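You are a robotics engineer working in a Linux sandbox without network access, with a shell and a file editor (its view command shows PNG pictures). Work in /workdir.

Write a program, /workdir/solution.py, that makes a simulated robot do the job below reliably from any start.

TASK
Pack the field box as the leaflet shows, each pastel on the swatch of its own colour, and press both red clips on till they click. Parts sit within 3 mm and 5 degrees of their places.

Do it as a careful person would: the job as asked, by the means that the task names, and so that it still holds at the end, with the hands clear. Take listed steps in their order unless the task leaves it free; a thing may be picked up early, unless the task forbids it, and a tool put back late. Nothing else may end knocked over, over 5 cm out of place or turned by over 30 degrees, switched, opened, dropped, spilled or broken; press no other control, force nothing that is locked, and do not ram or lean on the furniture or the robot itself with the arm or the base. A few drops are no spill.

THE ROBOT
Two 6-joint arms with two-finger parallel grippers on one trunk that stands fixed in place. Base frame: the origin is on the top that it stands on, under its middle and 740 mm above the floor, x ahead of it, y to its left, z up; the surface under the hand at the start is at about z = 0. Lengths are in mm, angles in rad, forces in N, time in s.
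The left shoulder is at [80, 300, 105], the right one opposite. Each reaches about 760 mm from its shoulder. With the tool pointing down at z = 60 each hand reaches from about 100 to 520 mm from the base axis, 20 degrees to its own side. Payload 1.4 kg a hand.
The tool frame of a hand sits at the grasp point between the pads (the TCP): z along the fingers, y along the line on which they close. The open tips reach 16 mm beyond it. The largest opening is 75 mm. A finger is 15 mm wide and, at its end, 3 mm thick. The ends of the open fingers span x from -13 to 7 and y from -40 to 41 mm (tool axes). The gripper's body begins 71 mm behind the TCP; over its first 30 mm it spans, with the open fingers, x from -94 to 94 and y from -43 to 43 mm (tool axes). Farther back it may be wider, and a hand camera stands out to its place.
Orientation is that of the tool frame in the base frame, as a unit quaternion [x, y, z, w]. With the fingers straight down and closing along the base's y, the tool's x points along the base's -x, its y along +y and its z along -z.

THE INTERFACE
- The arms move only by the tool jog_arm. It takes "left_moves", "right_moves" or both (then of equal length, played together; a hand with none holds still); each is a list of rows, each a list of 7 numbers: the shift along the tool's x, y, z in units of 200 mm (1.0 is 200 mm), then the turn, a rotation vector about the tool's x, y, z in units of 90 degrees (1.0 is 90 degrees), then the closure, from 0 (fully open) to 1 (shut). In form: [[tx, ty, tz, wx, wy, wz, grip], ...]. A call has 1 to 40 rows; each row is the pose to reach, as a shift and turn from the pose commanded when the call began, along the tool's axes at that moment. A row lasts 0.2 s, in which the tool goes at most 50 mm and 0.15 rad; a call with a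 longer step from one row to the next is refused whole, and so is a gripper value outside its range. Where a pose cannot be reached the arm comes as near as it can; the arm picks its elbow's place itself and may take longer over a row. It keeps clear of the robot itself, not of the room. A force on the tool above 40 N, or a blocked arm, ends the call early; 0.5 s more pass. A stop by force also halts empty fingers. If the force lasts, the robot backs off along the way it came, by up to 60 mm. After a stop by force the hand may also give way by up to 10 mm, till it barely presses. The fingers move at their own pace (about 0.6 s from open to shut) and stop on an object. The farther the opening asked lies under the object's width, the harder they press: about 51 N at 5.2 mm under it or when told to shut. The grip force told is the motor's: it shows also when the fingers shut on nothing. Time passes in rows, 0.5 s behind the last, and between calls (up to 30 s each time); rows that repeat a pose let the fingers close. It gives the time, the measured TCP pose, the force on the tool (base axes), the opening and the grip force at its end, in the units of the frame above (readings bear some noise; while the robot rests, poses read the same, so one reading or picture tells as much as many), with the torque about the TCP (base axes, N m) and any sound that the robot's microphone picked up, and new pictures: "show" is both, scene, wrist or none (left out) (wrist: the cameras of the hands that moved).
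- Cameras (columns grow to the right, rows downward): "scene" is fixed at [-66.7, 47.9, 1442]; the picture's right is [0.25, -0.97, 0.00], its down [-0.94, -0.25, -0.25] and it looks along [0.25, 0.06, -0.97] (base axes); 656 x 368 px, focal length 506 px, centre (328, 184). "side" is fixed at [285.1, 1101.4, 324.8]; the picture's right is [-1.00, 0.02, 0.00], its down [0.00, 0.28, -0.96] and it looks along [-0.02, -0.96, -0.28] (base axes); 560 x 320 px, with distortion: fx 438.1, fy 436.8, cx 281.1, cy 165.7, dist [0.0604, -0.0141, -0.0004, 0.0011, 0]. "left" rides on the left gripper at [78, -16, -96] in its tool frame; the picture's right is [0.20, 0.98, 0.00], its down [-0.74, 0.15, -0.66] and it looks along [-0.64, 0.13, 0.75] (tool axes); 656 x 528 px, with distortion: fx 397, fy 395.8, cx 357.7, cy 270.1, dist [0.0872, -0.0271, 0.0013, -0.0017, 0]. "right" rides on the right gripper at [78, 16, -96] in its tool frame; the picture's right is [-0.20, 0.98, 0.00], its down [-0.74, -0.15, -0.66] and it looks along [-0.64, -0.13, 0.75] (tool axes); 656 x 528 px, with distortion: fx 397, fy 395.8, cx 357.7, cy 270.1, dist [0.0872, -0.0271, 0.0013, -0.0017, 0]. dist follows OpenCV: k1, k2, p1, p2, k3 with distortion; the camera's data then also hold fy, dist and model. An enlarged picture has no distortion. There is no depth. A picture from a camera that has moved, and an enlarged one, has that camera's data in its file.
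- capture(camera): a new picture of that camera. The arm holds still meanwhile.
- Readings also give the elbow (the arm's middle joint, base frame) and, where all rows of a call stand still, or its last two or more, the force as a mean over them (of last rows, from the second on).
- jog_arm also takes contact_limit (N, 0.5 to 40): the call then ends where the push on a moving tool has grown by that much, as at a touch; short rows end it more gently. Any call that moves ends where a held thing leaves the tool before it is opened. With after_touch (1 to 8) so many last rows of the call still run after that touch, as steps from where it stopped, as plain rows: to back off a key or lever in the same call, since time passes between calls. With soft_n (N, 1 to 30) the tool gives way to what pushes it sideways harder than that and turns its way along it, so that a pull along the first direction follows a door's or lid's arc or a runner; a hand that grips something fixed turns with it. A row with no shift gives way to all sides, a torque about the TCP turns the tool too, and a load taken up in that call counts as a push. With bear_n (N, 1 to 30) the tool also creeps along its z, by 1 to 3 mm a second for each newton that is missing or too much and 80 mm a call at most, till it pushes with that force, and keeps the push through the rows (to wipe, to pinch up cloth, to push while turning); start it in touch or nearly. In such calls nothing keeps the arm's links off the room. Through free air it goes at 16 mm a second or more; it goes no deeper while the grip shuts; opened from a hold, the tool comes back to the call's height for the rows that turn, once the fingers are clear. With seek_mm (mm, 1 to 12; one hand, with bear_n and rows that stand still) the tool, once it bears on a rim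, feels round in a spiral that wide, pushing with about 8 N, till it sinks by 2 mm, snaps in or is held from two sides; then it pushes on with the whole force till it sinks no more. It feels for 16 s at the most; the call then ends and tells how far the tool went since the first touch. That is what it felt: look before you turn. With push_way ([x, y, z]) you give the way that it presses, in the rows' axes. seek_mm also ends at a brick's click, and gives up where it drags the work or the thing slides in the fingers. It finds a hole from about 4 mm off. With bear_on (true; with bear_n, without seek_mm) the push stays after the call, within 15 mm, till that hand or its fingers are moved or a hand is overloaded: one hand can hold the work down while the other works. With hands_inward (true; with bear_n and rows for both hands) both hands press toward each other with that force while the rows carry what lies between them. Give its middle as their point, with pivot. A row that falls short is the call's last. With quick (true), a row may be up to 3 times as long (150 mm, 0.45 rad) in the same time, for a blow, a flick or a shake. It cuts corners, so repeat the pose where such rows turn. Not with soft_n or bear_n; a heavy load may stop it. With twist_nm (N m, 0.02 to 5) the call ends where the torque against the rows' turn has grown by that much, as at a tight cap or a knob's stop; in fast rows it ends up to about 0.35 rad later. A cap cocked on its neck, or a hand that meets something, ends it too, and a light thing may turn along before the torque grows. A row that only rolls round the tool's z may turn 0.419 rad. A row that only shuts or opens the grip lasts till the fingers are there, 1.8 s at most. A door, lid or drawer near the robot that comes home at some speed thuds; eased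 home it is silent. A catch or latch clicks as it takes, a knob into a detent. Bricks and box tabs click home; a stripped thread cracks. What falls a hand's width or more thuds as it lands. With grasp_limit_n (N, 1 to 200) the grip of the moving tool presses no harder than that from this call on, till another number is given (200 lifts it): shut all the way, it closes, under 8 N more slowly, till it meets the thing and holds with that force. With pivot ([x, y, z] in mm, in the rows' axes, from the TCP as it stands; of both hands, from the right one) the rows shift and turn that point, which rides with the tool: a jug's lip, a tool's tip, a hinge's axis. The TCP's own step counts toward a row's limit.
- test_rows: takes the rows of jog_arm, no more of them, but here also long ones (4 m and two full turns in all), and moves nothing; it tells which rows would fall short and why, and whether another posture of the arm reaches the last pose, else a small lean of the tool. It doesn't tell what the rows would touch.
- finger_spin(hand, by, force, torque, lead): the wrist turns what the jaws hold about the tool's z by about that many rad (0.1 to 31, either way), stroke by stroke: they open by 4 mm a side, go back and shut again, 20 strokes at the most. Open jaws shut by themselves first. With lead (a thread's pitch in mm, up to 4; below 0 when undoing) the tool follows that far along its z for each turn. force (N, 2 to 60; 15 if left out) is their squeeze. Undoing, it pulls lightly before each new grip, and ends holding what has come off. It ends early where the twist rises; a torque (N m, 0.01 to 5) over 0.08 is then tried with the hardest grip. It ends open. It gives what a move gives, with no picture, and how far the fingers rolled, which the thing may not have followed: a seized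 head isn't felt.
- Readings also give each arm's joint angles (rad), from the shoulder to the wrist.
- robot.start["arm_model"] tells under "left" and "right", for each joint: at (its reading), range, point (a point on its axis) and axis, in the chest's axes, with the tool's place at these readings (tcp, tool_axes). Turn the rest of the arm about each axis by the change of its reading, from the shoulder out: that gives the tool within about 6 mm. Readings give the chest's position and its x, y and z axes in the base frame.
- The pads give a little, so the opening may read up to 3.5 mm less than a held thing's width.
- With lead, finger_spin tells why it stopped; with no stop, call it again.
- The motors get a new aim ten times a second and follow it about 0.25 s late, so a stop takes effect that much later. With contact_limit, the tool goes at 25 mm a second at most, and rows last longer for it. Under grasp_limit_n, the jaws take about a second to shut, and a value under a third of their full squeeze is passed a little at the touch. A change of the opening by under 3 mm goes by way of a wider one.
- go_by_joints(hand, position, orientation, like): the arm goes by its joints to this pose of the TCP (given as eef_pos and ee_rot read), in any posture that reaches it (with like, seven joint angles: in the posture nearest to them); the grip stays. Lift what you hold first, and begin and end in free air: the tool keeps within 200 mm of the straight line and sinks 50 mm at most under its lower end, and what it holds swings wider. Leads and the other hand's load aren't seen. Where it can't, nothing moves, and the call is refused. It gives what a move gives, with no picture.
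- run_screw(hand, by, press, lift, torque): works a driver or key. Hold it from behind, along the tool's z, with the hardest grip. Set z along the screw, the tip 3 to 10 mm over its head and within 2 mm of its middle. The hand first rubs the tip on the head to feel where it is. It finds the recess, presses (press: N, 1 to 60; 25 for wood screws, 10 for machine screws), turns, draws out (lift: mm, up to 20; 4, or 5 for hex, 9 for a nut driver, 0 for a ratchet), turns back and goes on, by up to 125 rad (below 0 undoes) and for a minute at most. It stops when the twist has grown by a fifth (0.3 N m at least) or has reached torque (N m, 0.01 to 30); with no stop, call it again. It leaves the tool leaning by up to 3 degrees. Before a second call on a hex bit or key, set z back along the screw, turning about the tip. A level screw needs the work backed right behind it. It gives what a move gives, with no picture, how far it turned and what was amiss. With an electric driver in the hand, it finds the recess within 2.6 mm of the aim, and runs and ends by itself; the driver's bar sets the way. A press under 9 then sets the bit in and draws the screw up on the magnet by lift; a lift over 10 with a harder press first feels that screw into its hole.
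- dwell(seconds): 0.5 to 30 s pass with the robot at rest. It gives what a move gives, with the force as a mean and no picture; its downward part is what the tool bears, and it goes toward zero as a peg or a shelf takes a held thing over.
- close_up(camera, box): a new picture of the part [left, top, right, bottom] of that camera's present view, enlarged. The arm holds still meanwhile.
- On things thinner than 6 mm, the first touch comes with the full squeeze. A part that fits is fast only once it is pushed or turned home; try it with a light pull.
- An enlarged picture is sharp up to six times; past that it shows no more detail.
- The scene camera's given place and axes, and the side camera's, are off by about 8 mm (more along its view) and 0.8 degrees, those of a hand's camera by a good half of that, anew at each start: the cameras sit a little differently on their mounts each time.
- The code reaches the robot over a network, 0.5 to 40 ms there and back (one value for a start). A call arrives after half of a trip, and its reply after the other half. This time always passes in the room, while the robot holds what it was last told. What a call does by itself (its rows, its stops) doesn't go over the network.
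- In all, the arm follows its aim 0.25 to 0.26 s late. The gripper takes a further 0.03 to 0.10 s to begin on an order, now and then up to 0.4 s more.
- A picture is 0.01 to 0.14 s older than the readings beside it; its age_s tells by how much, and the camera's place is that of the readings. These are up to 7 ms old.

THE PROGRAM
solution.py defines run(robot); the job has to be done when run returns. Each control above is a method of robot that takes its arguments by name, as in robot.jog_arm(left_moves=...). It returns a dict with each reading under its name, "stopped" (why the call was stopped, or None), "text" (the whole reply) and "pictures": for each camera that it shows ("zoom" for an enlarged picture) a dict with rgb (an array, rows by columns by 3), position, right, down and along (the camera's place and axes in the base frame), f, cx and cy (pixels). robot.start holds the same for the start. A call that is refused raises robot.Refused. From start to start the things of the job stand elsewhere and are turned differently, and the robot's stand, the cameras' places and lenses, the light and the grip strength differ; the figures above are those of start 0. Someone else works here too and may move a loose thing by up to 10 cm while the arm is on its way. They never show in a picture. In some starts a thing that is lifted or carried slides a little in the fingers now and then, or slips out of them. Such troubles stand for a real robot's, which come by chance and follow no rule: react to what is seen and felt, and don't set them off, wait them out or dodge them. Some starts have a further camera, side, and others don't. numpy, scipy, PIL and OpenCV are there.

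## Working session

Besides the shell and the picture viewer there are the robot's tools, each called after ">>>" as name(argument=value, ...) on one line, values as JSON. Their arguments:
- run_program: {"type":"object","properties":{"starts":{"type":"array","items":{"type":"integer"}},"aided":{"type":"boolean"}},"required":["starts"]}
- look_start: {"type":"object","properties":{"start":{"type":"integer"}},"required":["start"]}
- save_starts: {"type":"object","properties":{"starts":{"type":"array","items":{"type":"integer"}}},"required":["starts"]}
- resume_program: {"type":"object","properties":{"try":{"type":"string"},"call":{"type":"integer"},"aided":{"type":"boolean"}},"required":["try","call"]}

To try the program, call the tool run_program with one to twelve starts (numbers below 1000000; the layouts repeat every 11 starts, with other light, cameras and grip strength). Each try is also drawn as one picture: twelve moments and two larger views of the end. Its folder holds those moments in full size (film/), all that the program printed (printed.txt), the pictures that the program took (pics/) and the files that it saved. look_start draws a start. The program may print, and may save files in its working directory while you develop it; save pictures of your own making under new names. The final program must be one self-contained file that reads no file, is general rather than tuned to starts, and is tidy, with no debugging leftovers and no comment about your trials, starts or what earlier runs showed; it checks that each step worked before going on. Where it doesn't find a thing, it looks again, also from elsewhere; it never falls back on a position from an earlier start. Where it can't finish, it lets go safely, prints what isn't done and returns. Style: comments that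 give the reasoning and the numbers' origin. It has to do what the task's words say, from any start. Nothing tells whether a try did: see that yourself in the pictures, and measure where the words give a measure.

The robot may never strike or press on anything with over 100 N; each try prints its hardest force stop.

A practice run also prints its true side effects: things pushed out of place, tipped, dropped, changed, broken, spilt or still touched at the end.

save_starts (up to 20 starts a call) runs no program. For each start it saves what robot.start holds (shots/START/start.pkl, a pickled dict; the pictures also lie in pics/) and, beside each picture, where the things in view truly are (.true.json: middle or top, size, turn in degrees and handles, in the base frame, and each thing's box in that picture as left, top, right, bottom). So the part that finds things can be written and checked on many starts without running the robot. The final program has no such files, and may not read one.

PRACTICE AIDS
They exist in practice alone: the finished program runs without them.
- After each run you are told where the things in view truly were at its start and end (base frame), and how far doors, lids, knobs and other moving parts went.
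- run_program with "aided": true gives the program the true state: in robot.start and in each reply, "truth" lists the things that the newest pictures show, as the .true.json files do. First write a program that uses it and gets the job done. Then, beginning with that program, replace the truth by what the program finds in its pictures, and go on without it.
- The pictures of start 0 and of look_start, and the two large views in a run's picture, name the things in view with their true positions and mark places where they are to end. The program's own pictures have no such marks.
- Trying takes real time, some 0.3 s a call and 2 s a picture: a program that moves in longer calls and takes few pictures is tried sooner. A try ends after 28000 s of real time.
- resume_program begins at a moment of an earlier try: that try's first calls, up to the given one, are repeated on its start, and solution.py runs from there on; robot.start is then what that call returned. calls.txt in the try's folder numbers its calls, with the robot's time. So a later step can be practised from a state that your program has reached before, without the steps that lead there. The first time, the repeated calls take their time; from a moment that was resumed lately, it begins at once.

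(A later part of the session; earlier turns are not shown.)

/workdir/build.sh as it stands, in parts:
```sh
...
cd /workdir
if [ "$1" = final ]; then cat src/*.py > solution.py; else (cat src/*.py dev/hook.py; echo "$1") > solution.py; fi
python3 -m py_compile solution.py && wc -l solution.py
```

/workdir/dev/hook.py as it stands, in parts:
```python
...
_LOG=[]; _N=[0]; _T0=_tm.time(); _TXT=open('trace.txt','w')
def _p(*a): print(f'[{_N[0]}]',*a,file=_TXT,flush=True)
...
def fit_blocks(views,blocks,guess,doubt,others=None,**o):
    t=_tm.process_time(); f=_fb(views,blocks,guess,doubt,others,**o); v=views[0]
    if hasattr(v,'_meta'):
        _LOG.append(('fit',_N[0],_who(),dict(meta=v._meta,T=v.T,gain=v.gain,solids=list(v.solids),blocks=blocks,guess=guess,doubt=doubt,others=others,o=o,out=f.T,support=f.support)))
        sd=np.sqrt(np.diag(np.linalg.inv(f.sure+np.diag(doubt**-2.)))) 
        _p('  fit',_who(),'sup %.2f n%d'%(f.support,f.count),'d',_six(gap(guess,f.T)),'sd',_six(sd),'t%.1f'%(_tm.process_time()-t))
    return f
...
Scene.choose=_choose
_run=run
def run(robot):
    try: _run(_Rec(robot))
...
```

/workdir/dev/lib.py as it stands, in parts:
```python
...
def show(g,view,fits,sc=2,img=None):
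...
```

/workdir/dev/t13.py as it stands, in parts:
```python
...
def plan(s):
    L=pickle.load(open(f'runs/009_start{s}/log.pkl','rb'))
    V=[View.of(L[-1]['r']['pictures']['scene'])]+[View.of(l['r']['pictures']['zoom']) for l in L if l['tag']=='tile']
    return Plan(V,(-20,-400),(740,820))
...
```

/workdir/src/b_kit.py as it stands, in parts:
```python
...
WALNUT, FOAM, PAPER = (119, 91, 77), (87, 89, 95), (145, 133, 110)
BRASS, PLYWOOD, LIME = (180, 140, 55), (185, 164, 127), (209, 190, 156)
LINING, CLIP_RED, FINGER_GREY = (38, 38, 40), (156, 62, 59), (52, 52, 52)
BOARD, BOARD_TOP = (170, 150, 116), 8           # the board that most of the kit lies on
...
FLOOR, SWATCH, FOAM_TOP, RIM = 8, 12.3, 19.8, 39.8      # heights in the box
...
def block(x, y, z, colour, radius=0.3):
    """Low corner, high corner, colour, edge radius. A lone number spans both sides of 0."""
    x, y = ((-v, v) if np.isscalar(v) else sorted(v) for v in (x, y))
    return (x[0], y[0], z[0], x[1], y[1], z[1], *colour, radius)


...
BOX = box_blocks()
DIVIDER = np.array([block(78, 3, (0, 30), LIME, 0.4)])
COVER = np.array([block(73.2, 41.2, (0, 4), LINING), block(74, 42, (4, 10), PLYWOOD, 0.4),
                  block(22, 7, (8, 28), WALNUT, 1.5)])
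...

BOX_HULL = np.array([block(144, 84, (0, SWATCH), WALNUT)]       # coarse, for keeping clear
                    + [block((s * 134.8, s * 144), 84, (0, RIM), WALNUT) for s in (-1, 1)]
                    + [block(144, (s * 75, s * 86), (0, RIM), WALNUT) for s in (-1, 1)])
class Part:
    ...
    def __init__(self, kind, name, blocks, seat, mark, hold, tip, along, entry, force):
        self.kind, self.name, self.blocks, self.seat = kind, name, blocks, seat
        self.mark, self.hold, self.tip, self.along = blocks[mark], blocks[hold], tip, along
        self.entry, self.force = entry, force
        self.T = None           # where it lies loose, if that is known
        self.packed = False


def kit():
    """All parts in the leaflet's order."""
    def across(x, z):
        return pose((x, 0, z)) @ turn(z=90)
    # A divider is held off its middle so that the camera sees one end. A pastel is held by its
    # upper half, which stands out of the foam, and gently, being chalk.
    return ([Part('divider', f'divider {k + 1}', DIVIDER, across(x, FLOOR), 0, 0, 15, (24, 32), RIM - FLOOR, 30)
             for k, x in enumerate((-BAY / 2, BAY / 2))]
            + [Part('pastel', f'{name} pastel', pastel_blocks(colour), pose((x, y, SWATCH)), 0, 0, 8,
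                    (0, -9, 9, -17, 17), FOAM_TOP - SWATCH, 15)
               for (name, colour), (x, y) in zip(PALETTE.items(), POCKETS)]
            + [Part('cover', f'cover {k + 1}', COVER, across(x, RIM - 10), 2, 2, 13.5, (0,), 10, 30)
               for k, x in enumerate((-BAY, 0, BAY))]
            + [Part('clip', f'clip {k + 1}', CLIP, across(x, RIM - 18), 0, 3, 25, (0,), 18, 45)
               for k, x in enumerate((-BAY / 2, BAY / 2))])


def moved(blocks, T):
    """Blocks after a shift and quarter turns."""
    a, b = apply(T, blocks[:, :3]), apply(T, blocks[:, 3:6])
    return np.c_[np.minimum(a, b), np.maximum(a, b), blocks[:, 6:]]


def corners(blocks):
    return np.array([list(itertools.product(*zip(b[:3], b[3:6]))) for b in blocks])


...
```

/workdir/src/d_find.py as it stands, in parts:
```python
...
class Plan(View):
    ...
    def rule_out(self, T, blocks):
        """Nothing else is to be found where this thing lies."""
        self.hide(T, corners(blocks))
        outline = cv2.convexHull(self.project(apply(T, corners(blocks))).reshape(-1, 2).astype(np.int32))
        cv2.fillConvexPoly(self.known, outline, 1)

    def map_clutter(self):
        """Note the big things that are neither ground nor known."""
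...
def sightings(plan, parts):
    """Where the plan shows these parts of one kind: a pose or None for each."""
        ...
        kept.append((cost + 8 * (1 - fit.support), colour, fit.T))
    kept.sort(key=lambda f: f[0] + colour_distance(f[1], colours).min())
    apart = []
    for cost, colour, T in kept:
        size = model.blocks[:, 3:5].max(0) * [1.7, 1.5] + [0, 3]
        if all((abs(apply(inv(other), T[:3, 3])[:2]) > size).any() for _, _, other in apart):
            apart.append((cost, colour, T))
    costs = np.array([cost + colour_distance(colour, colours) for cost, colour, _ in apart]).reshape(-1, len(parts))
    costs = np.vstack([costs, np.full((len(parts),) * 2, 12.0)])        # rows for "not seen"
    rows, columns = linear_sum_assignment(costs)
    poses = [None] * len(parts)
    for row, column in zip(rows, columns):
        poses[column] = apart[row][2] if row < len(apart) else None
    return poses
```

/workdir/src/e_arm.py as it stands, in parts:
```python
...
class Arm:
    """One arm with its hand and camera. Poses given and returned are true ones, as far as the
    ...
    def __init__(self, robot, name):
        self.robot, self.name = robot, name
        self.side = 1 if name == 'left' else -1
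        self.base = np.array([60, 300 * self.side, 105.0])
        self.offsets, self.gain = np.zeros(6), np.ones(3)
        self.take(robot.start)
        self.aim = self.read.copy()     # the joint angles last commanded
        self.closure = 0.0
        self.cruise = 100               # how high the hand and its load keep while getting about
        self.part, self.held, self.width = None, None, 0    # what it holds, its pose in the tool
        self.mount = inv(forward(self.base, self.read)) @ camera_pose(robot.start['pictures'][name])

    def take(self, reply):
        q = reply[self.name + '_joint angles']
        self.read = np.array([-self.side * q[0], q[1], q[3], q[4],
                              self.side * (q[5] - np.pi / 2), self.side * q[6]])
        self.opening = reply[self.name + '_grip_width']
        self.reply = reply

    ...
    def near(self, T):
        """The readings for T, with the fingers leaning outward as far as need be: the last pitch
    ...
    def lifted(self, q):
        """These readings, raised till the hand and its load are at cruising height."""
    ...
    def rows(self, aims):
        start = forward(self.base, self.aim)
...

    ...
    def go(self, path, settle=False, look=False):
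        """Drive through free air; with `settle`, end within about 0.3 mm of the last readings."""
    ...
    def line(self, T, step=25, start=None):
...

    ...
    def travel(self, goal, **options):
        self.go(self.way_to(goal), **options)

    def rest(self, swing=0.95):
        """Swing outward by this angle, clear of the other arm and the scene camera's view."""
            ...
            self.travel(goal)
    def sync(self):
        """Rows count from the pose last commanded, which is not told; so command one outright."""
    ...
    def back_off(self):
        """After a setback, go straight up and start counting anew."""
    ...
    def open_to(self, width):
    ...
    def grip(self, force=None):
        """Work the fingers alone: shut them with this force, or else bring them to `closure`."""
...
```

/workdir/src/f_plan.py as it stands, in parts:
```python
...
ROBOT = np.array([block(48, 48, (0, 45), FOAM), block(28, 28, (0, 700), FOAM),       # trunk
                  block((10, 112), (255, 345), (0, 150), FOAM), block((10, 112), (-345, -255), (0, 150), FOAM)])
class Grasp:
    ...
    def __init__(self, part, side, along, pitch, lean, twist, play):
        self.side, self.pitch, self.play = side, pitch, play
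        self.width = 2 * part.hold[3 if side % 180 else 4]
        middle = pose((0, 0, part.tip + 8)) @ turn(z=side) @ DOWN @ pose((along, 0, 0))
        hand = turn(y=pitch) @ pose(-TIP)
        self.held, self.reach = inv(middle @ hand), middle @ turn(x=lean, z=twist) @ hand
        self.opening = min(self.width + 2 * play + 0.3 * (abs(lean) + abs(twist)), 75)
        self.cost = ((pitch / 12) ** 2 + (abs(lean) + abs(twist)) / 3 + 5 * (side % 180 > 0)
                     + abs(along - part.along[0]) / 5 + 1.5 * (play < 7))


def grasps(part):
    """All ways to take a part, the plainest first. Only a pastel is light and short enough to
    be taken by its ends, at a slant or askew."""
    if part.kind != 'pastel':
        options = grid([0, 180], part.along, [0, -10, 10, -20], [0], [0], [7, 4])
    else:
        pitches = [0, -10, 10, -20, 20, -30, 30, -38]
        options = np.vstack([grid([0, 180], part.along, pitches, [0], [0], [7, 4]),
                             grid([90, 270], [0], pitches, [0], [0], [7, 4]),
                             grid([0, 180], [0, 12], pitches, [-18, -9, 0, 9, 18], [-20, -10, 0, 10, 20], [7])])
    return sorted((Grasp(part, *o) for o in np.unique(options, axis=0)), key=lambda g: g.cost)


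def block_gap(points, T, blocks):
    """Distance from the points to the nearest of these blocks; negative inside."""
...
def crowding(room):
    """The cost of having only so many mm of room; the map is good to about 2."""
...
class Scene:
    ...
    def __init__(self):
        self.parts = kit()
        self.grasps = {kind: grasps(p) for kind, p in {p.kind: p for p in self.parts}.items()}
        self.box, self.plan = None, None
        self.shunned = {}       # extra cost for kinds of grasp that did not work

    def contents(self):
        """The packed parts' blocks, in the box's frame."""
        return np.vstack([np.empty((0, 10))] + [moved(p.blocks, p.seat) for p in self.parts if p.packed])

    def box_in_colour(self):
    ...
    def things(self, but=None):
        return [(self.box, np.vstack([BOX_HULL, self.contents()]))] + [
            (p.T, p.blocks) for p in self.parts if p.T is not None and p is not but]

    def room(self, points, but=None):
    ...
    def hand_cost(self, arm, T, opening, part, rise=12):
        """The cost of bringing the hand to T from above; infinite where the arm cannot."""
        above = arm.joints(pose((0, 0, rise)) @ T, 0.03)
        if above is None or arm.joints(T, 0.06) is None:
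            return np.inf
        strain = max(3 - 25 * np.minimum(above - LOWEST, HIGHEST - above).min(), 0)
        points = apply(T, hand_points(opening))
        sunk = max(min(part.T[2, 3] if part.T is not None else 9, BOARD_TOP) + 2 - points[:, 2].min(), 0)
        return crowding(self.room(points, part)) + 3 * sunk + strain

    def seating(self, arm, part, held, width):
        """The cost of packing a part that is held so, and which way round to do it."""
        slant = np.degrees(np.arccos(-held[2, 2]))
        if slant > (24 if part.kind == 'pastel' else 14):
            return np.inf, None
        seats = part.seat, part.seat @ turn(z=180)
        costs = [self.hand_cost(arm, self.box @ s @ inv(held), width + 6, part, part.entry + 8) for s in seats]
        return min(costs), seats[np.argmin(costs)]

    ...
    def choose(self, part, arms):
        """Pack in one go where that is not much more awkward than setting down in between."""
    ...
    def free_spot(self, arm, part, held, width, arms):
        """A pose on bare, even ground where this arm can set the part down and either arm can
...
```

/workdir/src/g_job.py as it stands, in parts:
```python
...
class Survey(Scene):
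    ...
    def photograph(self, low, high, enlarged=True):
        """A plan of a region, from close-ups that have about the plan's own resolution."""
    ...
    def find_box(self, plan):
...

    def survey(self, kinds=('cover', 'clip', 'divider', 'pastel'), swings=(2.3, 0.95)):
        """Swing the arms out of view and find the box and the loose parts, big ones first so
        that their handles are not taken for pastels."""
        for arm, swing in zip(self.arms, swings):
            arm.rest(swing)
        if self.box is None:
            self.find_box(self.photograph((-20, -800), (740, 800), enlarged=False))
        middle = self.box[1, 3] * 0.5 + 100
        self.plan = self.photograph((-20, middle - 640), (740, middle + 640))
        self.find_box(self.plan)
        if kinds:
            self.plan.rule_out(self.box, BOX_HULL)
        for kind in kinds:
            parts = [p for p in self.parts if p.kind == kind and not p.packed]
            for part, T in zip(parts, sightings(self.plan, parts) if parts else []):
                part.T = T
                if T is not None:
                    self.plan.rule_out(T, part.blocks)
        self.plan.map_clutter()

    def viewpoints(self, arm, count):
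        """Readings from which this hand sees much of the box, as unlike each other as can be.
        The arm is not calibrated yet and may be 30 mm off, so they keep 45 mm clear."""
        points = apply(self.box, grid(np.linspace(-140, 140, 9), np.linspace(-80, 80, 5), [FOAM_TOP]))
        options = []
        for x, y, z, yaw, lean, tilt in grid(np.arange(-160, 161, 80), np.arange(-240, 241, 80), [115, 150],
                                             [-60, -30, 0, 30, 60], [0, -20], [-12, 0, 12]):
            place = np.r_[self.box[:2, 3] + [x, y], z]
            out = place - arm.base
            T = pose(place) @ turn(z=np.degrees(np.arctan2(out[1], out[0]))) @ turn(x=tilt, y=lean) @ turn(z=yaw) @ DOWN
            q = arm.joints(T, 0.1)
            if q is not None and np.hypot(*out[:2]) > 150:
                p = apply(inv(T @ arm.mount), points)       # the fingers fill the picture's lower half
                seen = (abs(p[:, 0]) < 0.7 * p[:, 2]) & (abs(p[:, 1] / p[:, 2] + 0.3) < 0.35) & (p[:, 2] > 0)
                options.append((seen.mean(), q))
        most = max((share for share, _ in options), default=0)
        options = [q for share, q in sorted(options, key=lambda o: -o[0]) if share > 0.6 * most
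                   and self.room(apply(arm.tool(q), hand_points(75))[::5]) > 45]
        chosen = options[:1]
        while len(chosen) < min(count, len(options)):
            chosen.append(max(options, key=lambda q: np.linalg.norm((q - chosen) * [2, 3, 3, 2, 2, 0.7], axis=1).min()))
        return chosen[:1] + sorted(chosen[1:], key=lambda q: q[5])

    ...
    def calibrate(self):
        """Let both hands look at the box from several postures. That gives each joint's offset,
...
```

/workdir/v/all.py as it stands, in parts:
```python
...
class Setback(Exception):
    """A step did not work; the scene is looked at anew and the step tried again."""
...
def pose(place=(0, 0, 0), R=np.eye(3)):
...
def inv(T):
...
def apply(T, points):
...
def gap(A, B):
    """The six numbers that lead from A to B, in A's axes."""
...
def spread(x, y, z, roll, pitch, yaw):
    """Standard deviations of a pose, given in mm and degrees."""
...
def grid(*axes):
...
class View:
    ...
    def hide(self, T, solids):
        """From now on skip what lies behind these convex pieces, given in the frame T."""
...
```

View /workdir/v/r.png

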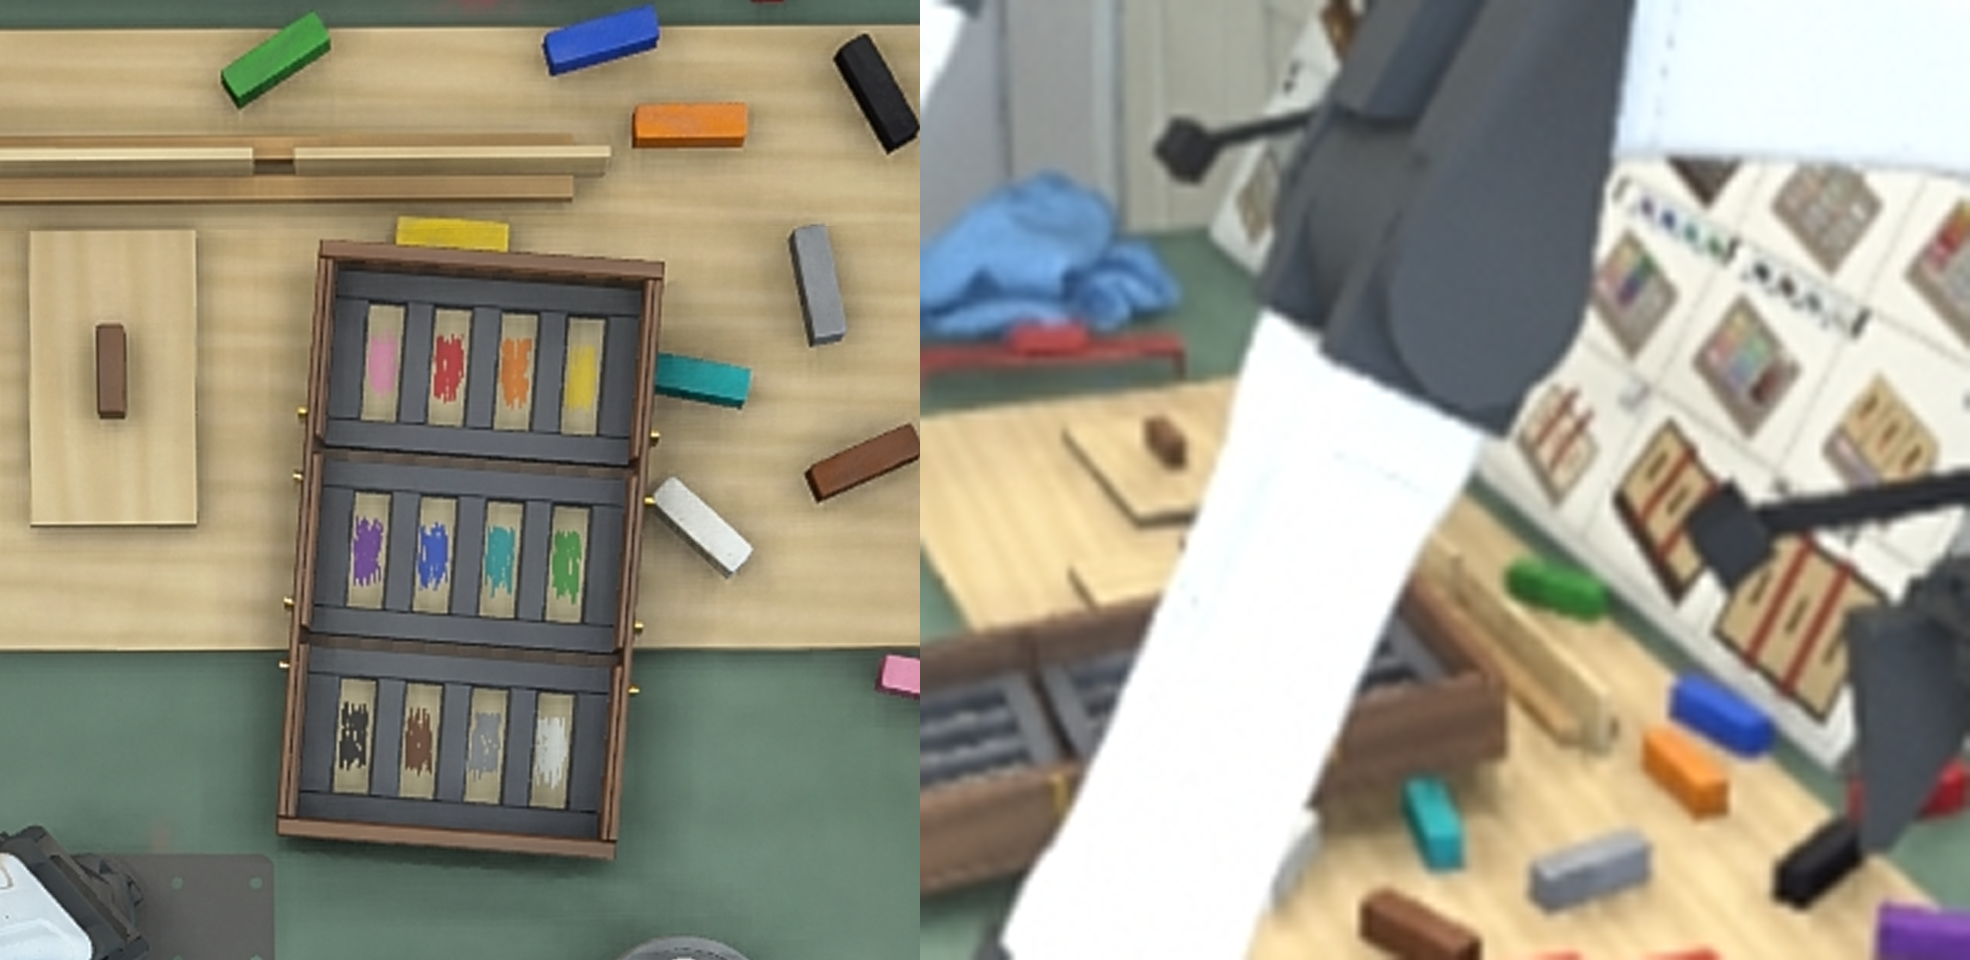

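```bash
cd /workdir && . ./env.sh && python3 - <<'EOF'
import re
def sub(f,a,b,n=1):
    s=open(f).read(); assert s.count(a)>=1,(f,a); open(f,'w').write(s.replace(a,b) if n==0 else s.replace(a,b,n))
f='src/b_kit.py'
s=open(f).read()
a=s.index('COVER = np.array'); b=s.index('BOX_HULL = np.array')
s=s[:a]+'''COVER = np.array([block(73.9, 41.9, (0, 9), LINING, 1.5), block(74, 42, (6, 10), PLYWOOD, 0.5),
                  block(22, 7, (10, 28), WALNUT, 1.5)])
CLIP = np.array([block(88.3, 12, (16, 20), CLIP_RED, 0.8), block(25, 6, (20, 34), CLIP_RED, 1.5)]
                + [block((s * 84.8, s * 88.3), 12, (0, 16), CLIP_RED) for s in (-1, 1)])
RACK = np.array([block(90, 17, (0, 13), BOARD)])        # the rails that a divider stands between
'''+s[b:]
s=s.replace('''block((s * 84.8, s * 88.3), 12, (0, 16), CLIP_RED) for s in (-1, 1)])
RACK''','''block((s * 84.8, s * 88.3), 12, (0, 16), CLIP_RED) for s in (-1, 1)])
RACK''')
s=s.replace("CLIP, across(x, RIM - 18), 0, 3, 25, (0,), 18, 45)","CLIP, across(x, RIM - 16), 0, 1, 22.5, (0,), 16, 45)")
s=s.replace('''        self.entry, self.force = entry, force
''','''        self.entry, self.force = entry, force
        # Held by the ends of its handle, a cover or clip lies across the hand's picture, which
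        # then shows both of its ends and both walls. Held by the sides, only one end would show.
        self.side = 90 if kind in ('cover', 'clip') else 0
''')
open(f,'w').write(s)

f='src/f_plan.py'
sub(f,"5 * (side % 180 > 0)","5 * (side % 180 != part.side)")
sub(f,"options = grid([0, 180], part.along, [0, -10, 10, -20], [0], [0], [7, 4])",
      "options = grid(range(0, 360, 180 - part.side), part.along, [0, -10, 10, -20], [0], [0], [7, 4])")
sub(f,'''    """All ways to take a part, the plainest first. Only a pastel is light and short enough to
    be taken by its ends, at a slant or askew."""''','''    """All ways to take a part, the plainest first. Only a pastel is light and short enough to
    be taken at a slant or askew."""''')
sub(f,'''        self.box, self.plan = None, None
''','''        self.box, self.plan, self.racks = None, None, []
''')
sub(f,'''        return [(self.box, np.vstack([BOX_HULL, self.contents()]))] + [
            (p.T, p.blocks) for p in self.parts if p.T is not None and p is not but]
''','''        """Pose and blocks of all that the hands must keep clear of while they go for one part."""
        racks = [] if but and but.kind == 'divider' else [(T, RACK) for T in self.racks]
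        return [(self.box, np.vstack([BOX_HULL, self.contents()]))] + racks + [
            (p.T, p.blocks) for p in self.parts if p.T is not None and p is not but]

    def over_box(self, part):
        """The corners of a loose part that lie within the box's outline, in the box's frame."""
        points = apply(inv(self.box) @ part.T, corners(part.blocks)[0])
        return points[(abs(points[:, :2]) < (144, 84)).all(1)]

    def in_box(self, part):
        return part.T is not None and (self.over_box(part)[:, 2] > FOAM_TOP).any()

    def pinned(self, part):
        """Whether the box rests on this part."""
        return part.T is not None and len(self.over_box(part)) > 0 and not self.in_box(part)
''')
sub(f,'''        return crowding(self.room(points, part)) + 3 * sunk + strain
''','''        links = np.linspace(arm.base, T[:3, 3] + [0, 0, 200], 20)       # up to 45 mm to each side
        room = min(self.room(points, part), block_gap(links, np.eye(4), ROBOT[:2]) - 45)
        return crowding(room) + 3 * sunk + strain if room > -4 else np.inf
''')
sub(f,'''        if slant > (24 if part.kind == 'pastel' else 14):
''','''        if slant > (24 if part.kind == 'pastel' else 14) or (part.side and abs(held[0, 0]) > 0.5):
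''')

f='src/d_find.py'
sub(f,'''    costs = np.vstack([costs, np.full((len(parts),) * 2, 12.0)])        # rows for "not seen"
''','''    for column, part in enumerate(parts):       # parts that look alike keep their places
        for row, (_, _, T) in enumerate(apart):
            costs[row, column] -= 0.2 * (part.T is not None and np.linalg.norm(gap(part.T, T)[:3]) < 20)
    costs = np.vstack([costs, np.full((len(parts),) * 2, 11.0)])        # rows for "not seen"
''')

f='src/g_job.py'
s=open(f).read()
a=s.index('    def survey(self'); b=s.index('    def viewpoints')
s=s[:a]+'''    def follow_box(self, plan):
        """Find the box anew, and with it whatever lies loose in it."""
        riders, before = [p for p in self.parts if self.in_box(p)], self.box
        self.find_box(plan)
        for part in riders:
            part.T = self.box @ inv(before) @ part.T
        for arm in self.arms:
            arm.box = self.box

    def survey(self, kinds=('cover', 'clip', 'divider', 'pastel'), wide=False):
        """Swing the arms out of view and find the box and the loose parts, big ones first so
        that their handles are not taken for pastels. The kit lies mostly to the left."""
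        for arm, swing in zip(self.arms, (2.3, 2.3 if wide else 0.95)):
            arm.rest(swing)
        if self.box is None or wide:
            self.find_box(self.photograph((-20, -800), (740, 800), enlarged=False))
        middle, half = (0, 920) if wide else (self.box[1, 3] * 0.5 + 100, 640)
        self.plan = self.photograph((-160 if wide else -20, middle - half), (740, middle + half))
        self.follow_box(self.plan)
        if kinds:
            self.plan.rule_out(self.box, BOX_HULL)
        for kind in kinds:
            parts = [p for p in self.parts if p.kind == kind and not p.packed and not self.in_box(p)]
            for part, T in zip(parts, sightings(self.plan, parts) if parts else []):
                if T is not None:       # else a hand will look where it was last seen
                    part.T = T
                    self.plan.rule_out(T, part.blocks)
        self.racks = self.racks or [p.T for p in self.parts if p.kind == 'divider' and p.T is not None]
        self.plan.map_clutter()

'''+s[b:]
open(f,'w').write(s)

f='src/e_arm.py'
sub(f,'''        self.mount = inv(forward''','''        self.box = None                 # where the box is by this arm's own measure
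        self.mount = inv(forward''')
EOF
cat > src/h_work.py <<'EOF'
# ---------------------------------------------------------------- handling the parts

def stray(part, T, seat):
    """How far a part at T is from a seat: its corners' greatest sideways and upward miss."""
    points = corners(part.blocks)[0, ::2]
    miss = apply(inv(seat) @ T, points) - points
    return np.linalg.norm(miss[:, :2], axis=1).max(), miss[:, 2].max()


class Job(Survey):
    """The map stays as the scene camera gives it, since that keeps neighbours true to each
    other. What a hand sees differs from it by that arm's errors and steers only that hand."""

    def set_cruise(self):
        """Keep 20 mm over the highest thing on the table; cloths are up to 50 mm high."""
        top = max([apply(T, corners(blocks))[..., 2].max() for T, blocks in self.things()] + [50])
        for arm in self.arms:
            arm.cruise = top + 20

    def sight(self, arm, part, guess, doubt, least):
        """Find a loose part in the hand's picture."""
        view = arm.view()
        for T, blocks in self.things(part):
            if np.linalg.norm(T[:3, 3] - part.T[:3, 3]) < 250:
                view.hide(guess @ inv(part.T) @ T, corners(blocks))
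        fit = fit_blocks([view], part.blocks, guess, doubt)
        if fit.support < least:
            part.T = None
            raise Setback(f'the {part.name} is not where it was')
        return fit.T

    def pick(self, part):
        """Look from high up, look again from just above the part, and take it."""
        arm, grasp = self.choose(part, self.arms)
        for other in self.arms:
            if other is not arm and other.aim[0] * other.side < 0.8:
                other.rest()
        arm.open_to(grasp.opening)
        arm.travel(arm.lifted(arm.near(part.T @ grasp.reach)), look=True)
        T = self.sight(arm, part, part.T, spread(6, 6, 4, 2, 2, 2), 0.5)
        if stray(part, T, part.T)[0] > 15:      # more than the arm's error: it has been moved
            part.T = T
            grasp = self.choose(part, [arm])[1]
            arm.open_to(grasp.opening)
        rise = pose((0, 0, part.hold[5] - part.tip + 7))
        arm.travel(arm.near(rise @ T @ grasp.reach), settle=True, look=True)
        goal = self.sight(arm, part, T, spread(1.5, 1.5, 2, 1, 1, 1), 0.3) @ grasp.reach
        above = arm.near(rise @ goal)
        arm.go([above] + arm.line(goal, 10, above), settle=True)
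        arm.grip(part.force)
        if not -4 < arm.opening - grasp.width < 2:
            self.shunned[part, arm, grasp.side] = self.shunned.get((part, arm, grasp.side), 0) + 4
            raise Setback(f'the fingers missed the {part.name}')
        pull = 0
        if self.pinned(part):       # lifting would overturn the box, so draw it out lengthwise
            pull = 35 * np.sign(part.T[:3, 0] @ (part.T[:3, 3] - apply(self.box, self.over_box(part)).mean(0)))
        arm.part, arm.held, arm.width, part.T = part, grasp.held, grasp.width, None
        if pull:
            arm.go(arm.line(pose(pull * T[:3, 0]) @ goal, 2.5))
        return arm

    def see_load(self, arm, view, slack):
        """Find how the part sits in the fingers. The pads fix it in three ways; along them it
        may be off by `slack` mm and degrees, and by much more if it has slid."""
        blocks, tool = arm.part.blocks, arm.tool()
        across = abs(arm.held[1, :2]) > 0.7
        doubt = spread(*np.where(across, 0.5, slack), slack, *np.where(across, slack, 1), 1)
        fit = fit_blocks([view], blocks, tool @ arm.held, doubt)
        if fit.support < 0.4:
            raise Setback(f'the {arm.part.name} is not in the fingers as it should be')
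        arm.held = inv(tool) @ fit.T
        view.hide(fit.T, corners(blocks))

    def see_box(self, arm, view, doubt):
        """Packed dividers have little play, so they serve as marks too."""
        marks = np.vstack([BOX, self.contents(['divider'])])
        fit = fit_blocks([view], marks, arm.box, doubt, self.contents(['pastel', 'cover', 'clip']))
        if fit.support < 0.45:
            raise Setback('the box is not where it was')
        arm.box = fit.T

    def see_both(self, arm, first=False):
        view = arm.view()
        self.see_load(arm, view, 2.5 if first else 1)
        self.see_box(arm, view, spread(5, 5, 4, 1.5, 1.5, 1.5) if first else spread(2, 2, 2, 1, 1, 1))

    def let_go(self, arm):
        arm.open_to(arm.width + 8)
        arm.grip()
        arm.part = None

    def set_down(self, arm):
        part = arm.part
        T = self.free_spot(arm, part, arm.held, arm.width, self.arms)
        arm.travel(arm.lifted(arm.near(T @ inv(arm.held))), look=True)
        try:
            self.see_load(arm, arm.view(), 2.5)
        except Setback:
            pass        # the arm is soft enough to set it down however it hangs
        arm.go(arm.line(pose((0, 0, -3)) @ T @ inv(arm.held), 12), settle=True)
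        self.let_go(arm)
        part.T = T
        arm.travel(arm.lifted(arm.aim))

    def lower(self, arm, seat, wobble):
        """Line the part up just over its opening and lower it. The aims swing by a little more
        than the joints' friction meanwhile, so that the chamfers can guide it in."""
        def tool_at(height):
            return arm.box @ pose((0, 0, height)) @ seat @ inv(arm.held)
        gate = arm.part.entry + 4
        for _ in range(4):
            goal = tool_at(gate)
            arm.go(arm.line(goal, 15), settle=True, look=True)
            self.see_both(arm)
            if stray(arm.part, goal @ arm.held, arm.box @ seat)[0] < 1:
                break
        heights = np.r_[np.arange(gate, gate - 9, -1.5), np.arange(gate - 9, 0, -4), -1]
        path = [arm.near(tool_at(h)) + arm.FRICTION * wobble * (-1) ** k for k, h in enumerate(heights)]
        arm.go(path + [arm.near(tool_at(-1.5))], look=True)
        self.see_both(arm)
        return stray(arm.part, arm.tool() @ arm.held, arm.box @ seat)

    def press(self, arm, seat):
        pass

    def insert(self, arm, seat):
        """Bring the held part to its seat, let go and look whether it sits there."""
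        part = arm.part
        arm.travel(arm.lifted(arm.near(arm.box @ pose((0, 0, part.entry + 4)) @ seat @ inv(arm.held))), look=True)
        self.see_both(arm, first=True)
        if self.seating(arm, part, arm.held, arm.width)[0] > 25:
            return      # it has turned in the fingers
        for wobble in (1.2, 1.6, 2):
            aside, above = self.lower(arm, seat, wobble)
            if aside < 2.5 and above < part.entry - 2.5:
                break
        else:
            raise Setback(f'the {part.name} does not go in')
        if part.kind == 'clip':
            self.press(arm, seat)
        self.let_go(arm)
        part.T = self.box @ seat
        arm.go(arm.line(pose((0, 0, 25)) @ arm.tool(arm.aim)), look=True)
        view = arm.view()
        others = moved(np.vstack([BOX, self.contents()]), inv(seat))
        part.packed = True
        try:
            self.see_box(arm, view, spread(2, 2, 2, 1, 1, 1))
        finally:
            part.packed = False
        fit = fit_blocks([view], part.blocks, arm.box @ seat, spread(1, 1, 3, 2, 2, 1), others)
        aside, above = stray(part, fit.T, arm.box @ seat)
        _p('SEATED', part.name, round(aside, 1), round(above, 1), round(fit.support, 2))
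        if fit.support < 0.5 or aside > 3.5 or above > 4.5:
            part.T = self.box @ inv(arm.box) @ fit.T
            raise Setback(f'the {part.name} does not sit right')
        part.T, part.packed = None, True

    def holder(self, part):
        return next((arm for arm in self.arms if arm.part is part), None)

    def pack(self, part):
        """Pack a part, by way of a free spot where it must change hands or grips."""
        for _ in range(4):
            self.set_cruise()
            if part.T is None and not self.holder(part):
                raise Setback(f'the {part.name} is not in sight')
            arm = self.holder(part) or self.pick(part)
            cost, seat = self.seating(arm, part, arm.held, arm.width)
            if cost < 25:
                self.insert(arm, seat)
            if part.packed:
                return
            self.set_down(arm)
        raise Setback(f'no grip on the {part.name} serves to pack it')

    def unpin(self, part):
        self.set_cruise()
        self.set_down(self.pick(part))
        self.survey()

    def recover(self, thorough):
        """Get the hands clear, then look at everything anew. A part that is still held stays so
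        at first, as the box may have been moved onto a spot that was free."""
        for arm in self.arms:
            if arm.closure == 1:
                arm.grip()
                if not arm.part or arm.opening < arm.width - 4.5:
                    arm.part = None
                    arm.open_to(max(arm.opening, arm.width) + 8)
                    arm.grip()
            arm.back_off()
        for arm in self.arms:
            if arm.part:
                arm.rest()
                self.follow_box(self.photograph(self.box[:2, 3] - 320, self.box[:2, 3] + 320))
                if not thorough:
                    return
                self.set_down(arm)
        if self.plan is not None:
            self.survey(wide=thorough)

    def insist(self, tries, step, *arguments):
        """Try a step so many times; tell whether it worked."""
        for count in range(tries):
            try:
                step(*arguments)
                return True
            except (Setback, self.robot.Refused) as trouble:
                print('trying anew:', trouble)
            try:
                self.recover(thorough=count > 0)
            except (Setback, self.robot.Refused) as trouble:
                print('while recovering:', trouble)
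        return False

    def prepare(self):
        for arm in self.arms:
            arm.sync()
        self.calibrate()
        self.survey()

    def work(self):
        if self.insist(3, self.prepare):
            for part in self.parts:
                self.insist(3, lambda: self.pinned(part) and self.unpin(part))
            for kind in ('divider', 'pastel', 'cover', 'clip'):
                parts = [p for p in self.parts if p.kind == kind]
                for part in parts * 2:
                    part.packed or self.insist(3, self.pack, part)
                if not all(p.packed for p in parts):
                    break
        for arm in self.arms:
            arm.rest()
        print('not done:', [p.name for p in self.parts if not p.packed])


def run(robot):
    Job(robot).work()
EOF
python3 - <<'EOF'
def sub(f,a,b):
    s=open(f).read(); assert s.count(a)>=1,(f,a); open(f,'w').write(s.replace(a,b,1))
sub('src/f_plan.py','''    def contents(self):
        """The packed parts' blocks, in the box's frame."""
        return np.vstack([np.empty((0, 10))] + [moved(p.blocks, p.seat) for p in self.parts if p.packed])
''','''    def contents(self, kinds=KINDS):
        """The packed parts' blocks, in the box's frame."""
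        return np.vstack([np.empty((0, 10))]
                         + [moved(p.blocks, p.seat) for p in self.parts if p.packed and p.kind in kinds])
''')
sub('src/b_kit.py','''def kit():''','''KINDS = 'divider', 'pastel', 'cover', 'clip'     # the leaflet's four steps


def kit():''')
sub('src/h_work.py',"for kind in ('divider', 'pastel', 'cover', 'clip'):","for kind in KINDS:")
sub('dev/hook.py','''_run=run
''','''def _state(j):
    r=lambda a:np.round(a,6).tolist()
    return dict(fix=r(j.fix),box=r(j.box),racks=[r(T) for T in j.racks],parts=[(p.name,r(p.seat),p.packed) for p in j.parts],arms=[(r(a.offsets),r(a.mount),r(a.gain),r(a.aim),a.closure) for a in j.arms])
_pack=Job.pack
def _pk2(s,part):
    _LOG.append(('state',_N[0],_state(s))); _p('PACK',part.name); return _pack(s,part)
Job.pack=_pk2
def _resume(S):
    ai=Arm.__init__
    def init(s,robot,name):
        class R: start=dict(robot.start,pictures={name:dict(position=[0,0,0],right=[1,0,0],down=[0,1,0],along=[0,0,1])})
        ai(s,R,name); s.robot=robot
    Arm.__init__=init
    def prepare(j):
        j.fix,j.box,j.racks=np.array(S['fix']),np.array(S['box']),[np.array(T) for T in S.get('racks',[])]
        by={p.name:p for p in j.parts}; j.parts=[by[n] for n,_,_ in S['parts']]
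        for p,(n,seat,packed) in zip(j.parts,S['parts']):
            p.packed=packed
            if p.kind=='pastel': p.seat=np.array(seat)
        for a,(o,m,g,aim,c) in zip(j.arms,S['arms']):
            a.offsets,a.mount,a.gain,a.closure=np.array(o),np.array(m),np.array(g),min(c,.9); a.sync()
        j.survey()
    Job.prepare=prepare
_run=run
''')
EOF
cat > dev/x2.py <<'EOF'
def _press(s,arm,seat):
    for n in (10,18,25,30):
        R=arm.robot.jog_arm(**arm.rows([arm.aim]*8),bear_n=n,show='wrist'); arm.take(R)
        _p('PRESS',n,arm.tool()[:3,3].round(1),R[arm.name+'_contact_force'],R['stopped'],'t',R['time_s'],[k for k in R if k[:4] not in('left','righ','ches')])
        _p([l for l in R['text'].split('\n') if l[:4] not in('left','righ','ches','time')])
        if 'click' in R['text']: break
    arm.aim=arm.read.copy(); arm.sync()
Job.press=_press
EOF
./build.sh "$(cat v/state.py dev/x2.py; echo '_resume(_STATE)')"
```

```text
1646 solution.py
```

>>> resume_program(try="012_start0", call=215)

```text
start 0: the program ran to its end; ended at 872 s after 89 calls; force stops 0; side effects: none; picture: runs/014_start0/film.png
truly, at the start (base frame, mm): field box middle [297.0, 200.0, 28.0], turned -90.0 degrees; chunky pastel middle [101.0, 142.0, 9.0], turned -115.0 degrees; chunky pastel middle [529.0, -118.0, 13.0], turned -141.0 degrees; chunky pastel middle [68.0, -122.0, 9.0], turned -10.0 degrees; chunky pastel middle [438.0, -190.0, 17.0], turned 169.0 degrees; chunky pastel middle [343.0, 14.0, 17.0], turned 66.0 degrees; chunky pastel middle [348.0, -70.0, 17.0], turned 179.0 degrees; chunky pastel middle [462.0, -120.0, 17.0], turned -45.0 degrees; chunky pastel middle [260.0, -95.0, 17.0], turned 122.0 degrees; chunky pastel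 middle [454.0, -13.0, 17.0], turned -41.0 degrees; chunky pastel middle [133.0, 61.0, 9.0], turned 129.0 degrees; chunky pastel middle [491.0, 101.0, 17.0], turned -64.0 degrees; chunky pastel middle [153.0, -61.0, 9.0], turned -86.0 degrees; foam-lined cover middle [183.0, 495.0, 21.0], turned -44.0 degrees; foam-lined cover middle [355.0, 450.0, 22.0], turned 0.0 degrees; foam-lined cover middle [463.0, 450.0, 22.0], turned 0.0 degrees
truly, at the end (base frame, mm): field box middle [297.0, 200.0, 28.0], turned -90.0 degrees; chunky pastel middle [346.0, 292.0, 29.0], turned -91.0 degrees; chunky pastel middle [313.0, 292.0, 29.0], turned -90.0 degrees; chunky pastel middle [280.0, 292.0, 29.0], turned -90.0 degrees; chunky pastel middle [248.0, 292.0, 29.0], turned 92.0 degrees; chunky pastel middle [313.0, 199.0, 29.0], turned 90.0 degrees; chunky pastel middle [247.0, 199.0, 29.0], turned 90.0 degrees; chunky pastel middle [347.0, 107.0, 29.0], turned -90.0 degrees; chunky pastel middle [313.0, 107.0, 29.0], turned 90.0 degrees; chunky pastel middle [281.0, 107.0, 29.0], turned -90.0 degrees; chunky pastel middle [248.0, 107.0, 29.0], turned -90.0 degrees; foam-lined cover middle [297.0, 200.0, 51.0], turned 90.0 degrees; foam-lined cover middle [298.0, 292.0, 51.0], turned 90.0 degrees; foam-lined cover middle [297.0, 108.0, 51.0], turned -90.0 degrees; divider middle [296.0, 246.0, 32.0], turned 90.0 degrees; divider middle [296.0, 154.0, 32.0], turned 90.0 degrees
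not done: []
calls 89 real 604 cpu 23
```

```bash
cd /workdir && grep -vE "rest<|grip<" runs/014_start0/trace.txt | cut -c1-140 | awk 'NR<22 || /SEATED|SETBACK|CHOOSE|PRESS/ || NR>95' | head -90
```

```text
[7] survey box [290.5 199.7  10. ] -90.1 missing []
[7] PACK cover 1
[7] CHOOSE cover 1 left at [349. 450.   7.] side 90 pitch 0 cost 0.0 open 58 room 50.8
[9] l pick<pack n25 at [349. 449.  90.] err (0.1 -1.5 1.1 | 0.0 -0.3 0.2) F [-1. -1. -1.] w58.3 t649 
[9]   fit sight<pick sup 0.80 n287 d (-1.7 -1.5 0.0 | 0.7 1.9 0.3) sd (0.1 0.1 0.2 | 0.2 0.3 0.1) t0.1
[10] l pick<pack n10 at [346. 451.  59.] err (-0.9 -0.5 0.7 | -0.1 0.1 -0.0) F [-1. -1. -1.] w58.3 t651 
[10]   fit sight<pick sup 0.83 n280 d (0.7 -0.0 0.2 | 0.1 -0.1 -0.0) sd (0.1 0.1 0.2 | 0.2 0.2 0.1) t0.0
[11] l pick<pack n12 at [348. 451.  37.] err (0.8 0.5 -0.3 | 0.1 -0.0 0.0) F [-1.  0. -0.] w58.3 t654 
[13] l insert<pack n21 at [291. 294. 103.] err (-0.3 1.7 -0.8 | 0.1 0.3 0.0) F [0. 1. 0.] w43.1 t661 
[13]   fit see_load<see_both sup 0.84 n261 d (-0.1 -0.4 0.9 | 0.2 0.2 0.1) sd (0.2 0.1 0.2 | 0.2 0.4 0.1) t0.1
[13]   fit see_box<see_both sup 0.90 n185 d (-0.7 -0.9 -3.2 | 0.4 3.4 -0.4) sd (0.3 0.3 0.6 | 1.0 0.5 0.2) t0.2
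[14] l lower<insert n10 at [289. 289.  82.] err (-0.9 0.0 -1.0 | -0.0 0.2 0.1) F [-0.  1. -1.] w43.1 t664 
[14]   fit see_load<see_both sup 0.90 n261 d (0.2 -0.0 0.1 | -0.0 0.1 0.0) sd (0.2 0.1 0.2 | 0.2 0.4 0.1) t0.0
[14]   fit see_box<see_both sup 0.86 n145 d (-1.5 -1.1 -1.8 | -0.5 1.4 0.2) sd (0.2 0.4 0.5 | 0.9 0.4 0.2) t0.1
[15] l lower<insert n9 at [289. 288.  83.] err (-0.0 -0.5 -0.4 | -0.0 0.1 0.1) F [-1.  0. -1.] w43.1 t666 
[15]   fit see_load<see_both sup 0.87 n261 d (0.0 -0.0 0.0 | -0.0 0.0 0.0) sd (0.2 0.1 0.2 | 0.2 0.4 0.1) t0.0
[15]   fit see_box<see_both sup 0.87 n174 d (-0.2 0.6 -1.0 | -0.9 0.3 0.3) sd (0.2 0.4 0.5 | 0.8 0.4 0.2) t0.1
[16] l lower<insert n9 at [291. 289.  82.] err (0.3 0.4 -0.2 | 0.1 -0.1 0.1) F [-0. -0. -0.] w43.1 t669 
[16]   fit see_load<see_both sup 0.90 n261 d (0.0 0.0 0.0 | 0.0 -0.0 0.0) sd (0.2 0.1 0.2 | 0.2 0.4 0.1) t0.1
[16]   fit see_box<see_both sup 0.88 n207 d (-0.7 1.2 0.1 | -0.9 -0.1 0.4) sd (0.2 0.4 0.5 | 0.7 0.4 0.2) t0.2
[17] l lower<insert n9 at [292. 289.  83.] err (-0.2 -0.2 0.2 | 0.0 0.0 -0.2) F [-0. -1. -0.] w43.1 t672 
[20] SEATED cover 1 1.1 -0.1 0.97
[20] CHOOSE cover 2 left at [178. 496.   3.] side 90 pitch 0 cost 0.0 open 58 room 56.3
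[31] SEATED cover 2 0.4 0.5 0.99
[31] CHOOSE cover 3 left at [460. 451.   6.] side 90 pitch 0 cost 0.0 open 58 room 12.6
[41] SEATED cover 3 0.7 -0.0 0.99
[41] CHOOSE clip 1 left at [359. 615.   5.] side 90 pitch 0 cost 0.0 open 64 room 29.2
[51] PRESS 10 [291.3 246.1  71.2] [1.2, 0.5, 10.0] None t 768.6 ['stopped', 'text', 'time_s', 'heard', 'pictures']
[52] PRESS 18 [291.1 246.1  69.4] [0.5, 2.7, 16.7] None t 770.7 ['stopped', 'text', 'time_s', 'pictures']
[52] []
[53] PRESS 25 [291.  245.7  68.9] [-0.1, 3.7, 24.7] None t 772.8 ['stopped', 'text', 'time_s', 'pictures']
[53] []
[54] PRESS 30 [288.7 246.2  64.6] [-2.5, 5.0, 28.3] None t 775.0 ['stopped', 'text', 'time_s', 'pictures']
[54] []
[57] l insert<pack n3 at [287. 244.  88.] err (-1.3 -1.7 -1.5 | -0.3 0.4 -0.1) F [ 0.  1. -1.] w58.2 t778 
[57]   fit see_box<insert sup 0.98 n172 d (0.1 -0.0 0.4 | 0.1 -0.1 -0.0) sd (0.4 0.2 0.3 | 0.3 0.2 0.1) t0.2
[57]   fit insert<pack sup 0.92 n206 d (0.2 -0.5 0.0 | 0.9 0.4 0.1) sd (0.3 0.3 0.3 | 0.5 0.4 0.2) t0.1
[57] SEATED clip 1 1.0 0.8 0.92
[57] PACK clip 2
[57] CHOOSE clip 2 right at [ 293. -175.    6.] side 90 pitch 0 cost 0.0 open 64 room 37.0
[60] r pick<pack n21 at [ 293. -176.  105.] err (0.2 0.8 -0.6 | -0.0 -0.0 -0.4) F [0. 0. 0.] w64.3 t791 
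[60]   fit sight<pick sup 0.86 n223 d (-6.5 -1.4 1.6 | -1.1 0.7 0.2) sd (0.2 0.2 0.4 | 0.5 0.4 0.2) t0.1
[61] r pick<pack n10 at [ 287. -177.   64.] err (-0.0 -0.3 -0.2 | 0.1 0.2 0.2) F [-0. -0. -1.] w64.3 t794 
[61]   fit sight<pick sup 0.74 n214 d (-0.2 -0.3 -0.0 | -0.0 0.0 -0.1) sd (0.3 0.3 0.3 | 0.5 0.4 0.3) t0.1
[62] r pick<pack n11 at [ 287. -178.   46.] err (0.6 -0.1 0.1 | 0.0 -0.2 -0.1) F [-1. -0. -0.] w64.3 t797 
[65] r set_down<pack n16 at [159. 161. 135.] err (-1.7 1.0 0.7 | -0.4 0.2 -0.1) F [ 0. -1. -1.] w49.3 t804 
[65]   fit see_load<set_down sup 0.97 n207 d (-0.1 -0.2 -0.0 | 0.2 0.2 -0.1) sd (0.4 0.3 0.3 | 0.5 0.4 0.3) t0.0
[66] r set_down<pack n17 at [159. 160.  42.] err (-1.5 0.1 6.9 | 0.4 -0.1 -0.0) F [ 0. -1.  2.] w49.3 t808 
[68] r set_down<pack n4 at [160. 161. 101.] err (0.7 0.7 -4.2 | -0.3 0.1 0.1) F [-1. -0. -0.] w57.8 t810 
[68] CHOOSE clip 2 left at [160. 160.   0.] side 90 pitch 0 cost 0.0 open 64 room 28.0
[74] l pick<pack n25 at [162. 159. 106.] err (1.0 -0.5 0.5 | -0.1 -0.0 0.3) F [ 1.  1. -0.] w64.2 t835 
[74]   fit sight<pick sup 0.99 n221 d (-4.6 2.8 1.4 | 0.9 0.5 0.1) sd (0.2 0.2 0.4 | 0.5 0.4 0.2) t0.1
[75] l pick<pack n10 at [159. 155.  58.] err (0.6 -0.9 0.1 | 0.1 0.0 0.0) F [ 0. -1. -0.] w64.2 t837 
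[75]   fit sight<pick sup 0.98 n212 d (-0.3 -0.2 0.2 | -0.1 -0.0 0.0) sd (0.3 0.2 0.3 | 0.4 0.4 0.2) t0.1
[76] l pick<pack n11 at [158. 157.  40.] err (-1.0 1.5 -0.7 | 0.1 0.1 0.0) F [0. 1. 0.] w64.2 t840 
[78] l insert<pack n16 at [288. 154. 128.] err (-2.8 -0.6 -0.8 | -0.1 0.0 -0.5) F [-1.  0. -1.] w49.2 t846 
[78]   fit see_load<see_both sup 0.91 n204 d (0.1 -0.5 0.6 | 0.2 0.1 -0.0) sd (0.4 0.3 0.3 | 0.5 0.4 0.3) t0.0
[78]   fit see_box<see_both sup 0.97 n310 d (-0.4 2.4 -0.3 | 0.4 -0.4 0.3) sd (0.1 0.1 0.2 | 0.2 0.1 0.1) t0.2
[79] l lower<insert n11 at [293. 154.  90.] err (-0.7 -0.8 -0.5 | -0.2 -0.0 0.0) F [-1.  1. -0.] w49.2 t849 
[79]   fit see_load<see_both sup 0.87 n206 d (0.0 -0.1 0.1 | -0.1 0.0 0.0) sd (0.4 0.3 0.3 | 0.5 0.4 0.3) t0.0
[79]   fit see_box<see_both sup 0.97 n182 d (0.8 -0.8 0.2 | -0.1 0.1 -0.1) sd (0.2 0.2 0.2 | 0.2 0.1 0.1) t0.2
[80] l lower<insert n9 at [293. 154.  91.] err (0.2 0.3 0.6 | 0.1 0.2 -0.1) F [-0. -1. -0.] w49.2 t852 
[80]   fit see_load<see_both sup 0.89 n206 d (0.0 -0.0 0.0 | -0.1 -0.0 -0.0) sd (0.4 0.3 0.3 | 0.5 0.4 0.3) t0.0
[80]   fit see_box<see_both sup 0.98 n211 d (-0.1 0.1 0.4 | 0.1 0.0 -0.1) sd (0.2 0.2 0.2 | 0.2 0.1 0.1) t0.1
[81] l lower<insert n12 at [292. 155.  70.] err (0.1 0.5 1.4 | -0.2 -0.1 -0.1) F [ 0.  1. -3.] w49.2 t855 
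[81]   fit see_load<see_both sup 0.91 n206 d (-0.1 -0.0 0.0 | 0.1 0.1 0.0) sd (0.4 0.3 0.3 | 0.5 0.4 0.3) t0.0
[81]   fit see_box<see_both sup 0.99 n148 d (-0.1 0.4 -0.4 | -0.0 -0.1 0.2) sd (0.4 0.2 0.3 | 0.3 0.2 0.2) t0.1
[82] PRESS 10 [292.3 154.7  69.7] [1.4, -2.2, 8.7] None t 857.0 ['stopped', 'text', 'time_s', 'pictures']
[82] []
[83] PRESS 18 [292.2 154.8  68.7] [1.8, -2.8, 16.7] None t 859.1 ['stopped', 'text', 'time_s', 'pictures']
[83] []
[84] PRESS 25 [292.4 154.7  68.5] [0.2, -1.6, 23.1] None t 861.3 ['stopped', 'text', 'time_s', 'pictures']
[84] []
[85] PRESS 30 [290.8 156.   66.2] [1.8, -2.0, 29.2] None t 863.4 ['stopped', 'text', 'time_s', 'pictures']
[85] []
[88] l insert<pack n3 at [292. 157.  88.] err (1.2 1.3 -3.2 | 0.7 -0.3 -0.0) F [-0. -1. -0.] w58.0 t866 
[88]   fit see_box<insert sup 0.99 n171 d (0.3 -0.5 0.0 | -0.1 -0.1 -0.0) sd (0.4 0.2 0.3 | 0.3 0.2 0.1) t0.2
[88]   fit insert<pack sup 0.94 n206 d (0.1 -0.1 0.0 | 0.2 0.3 -0.2) sd (0.2 0.3 0.3 | 0.5 0.3 0.2) t0.1
[88] SEATED clip 2 0.5 0.5 0.94
```

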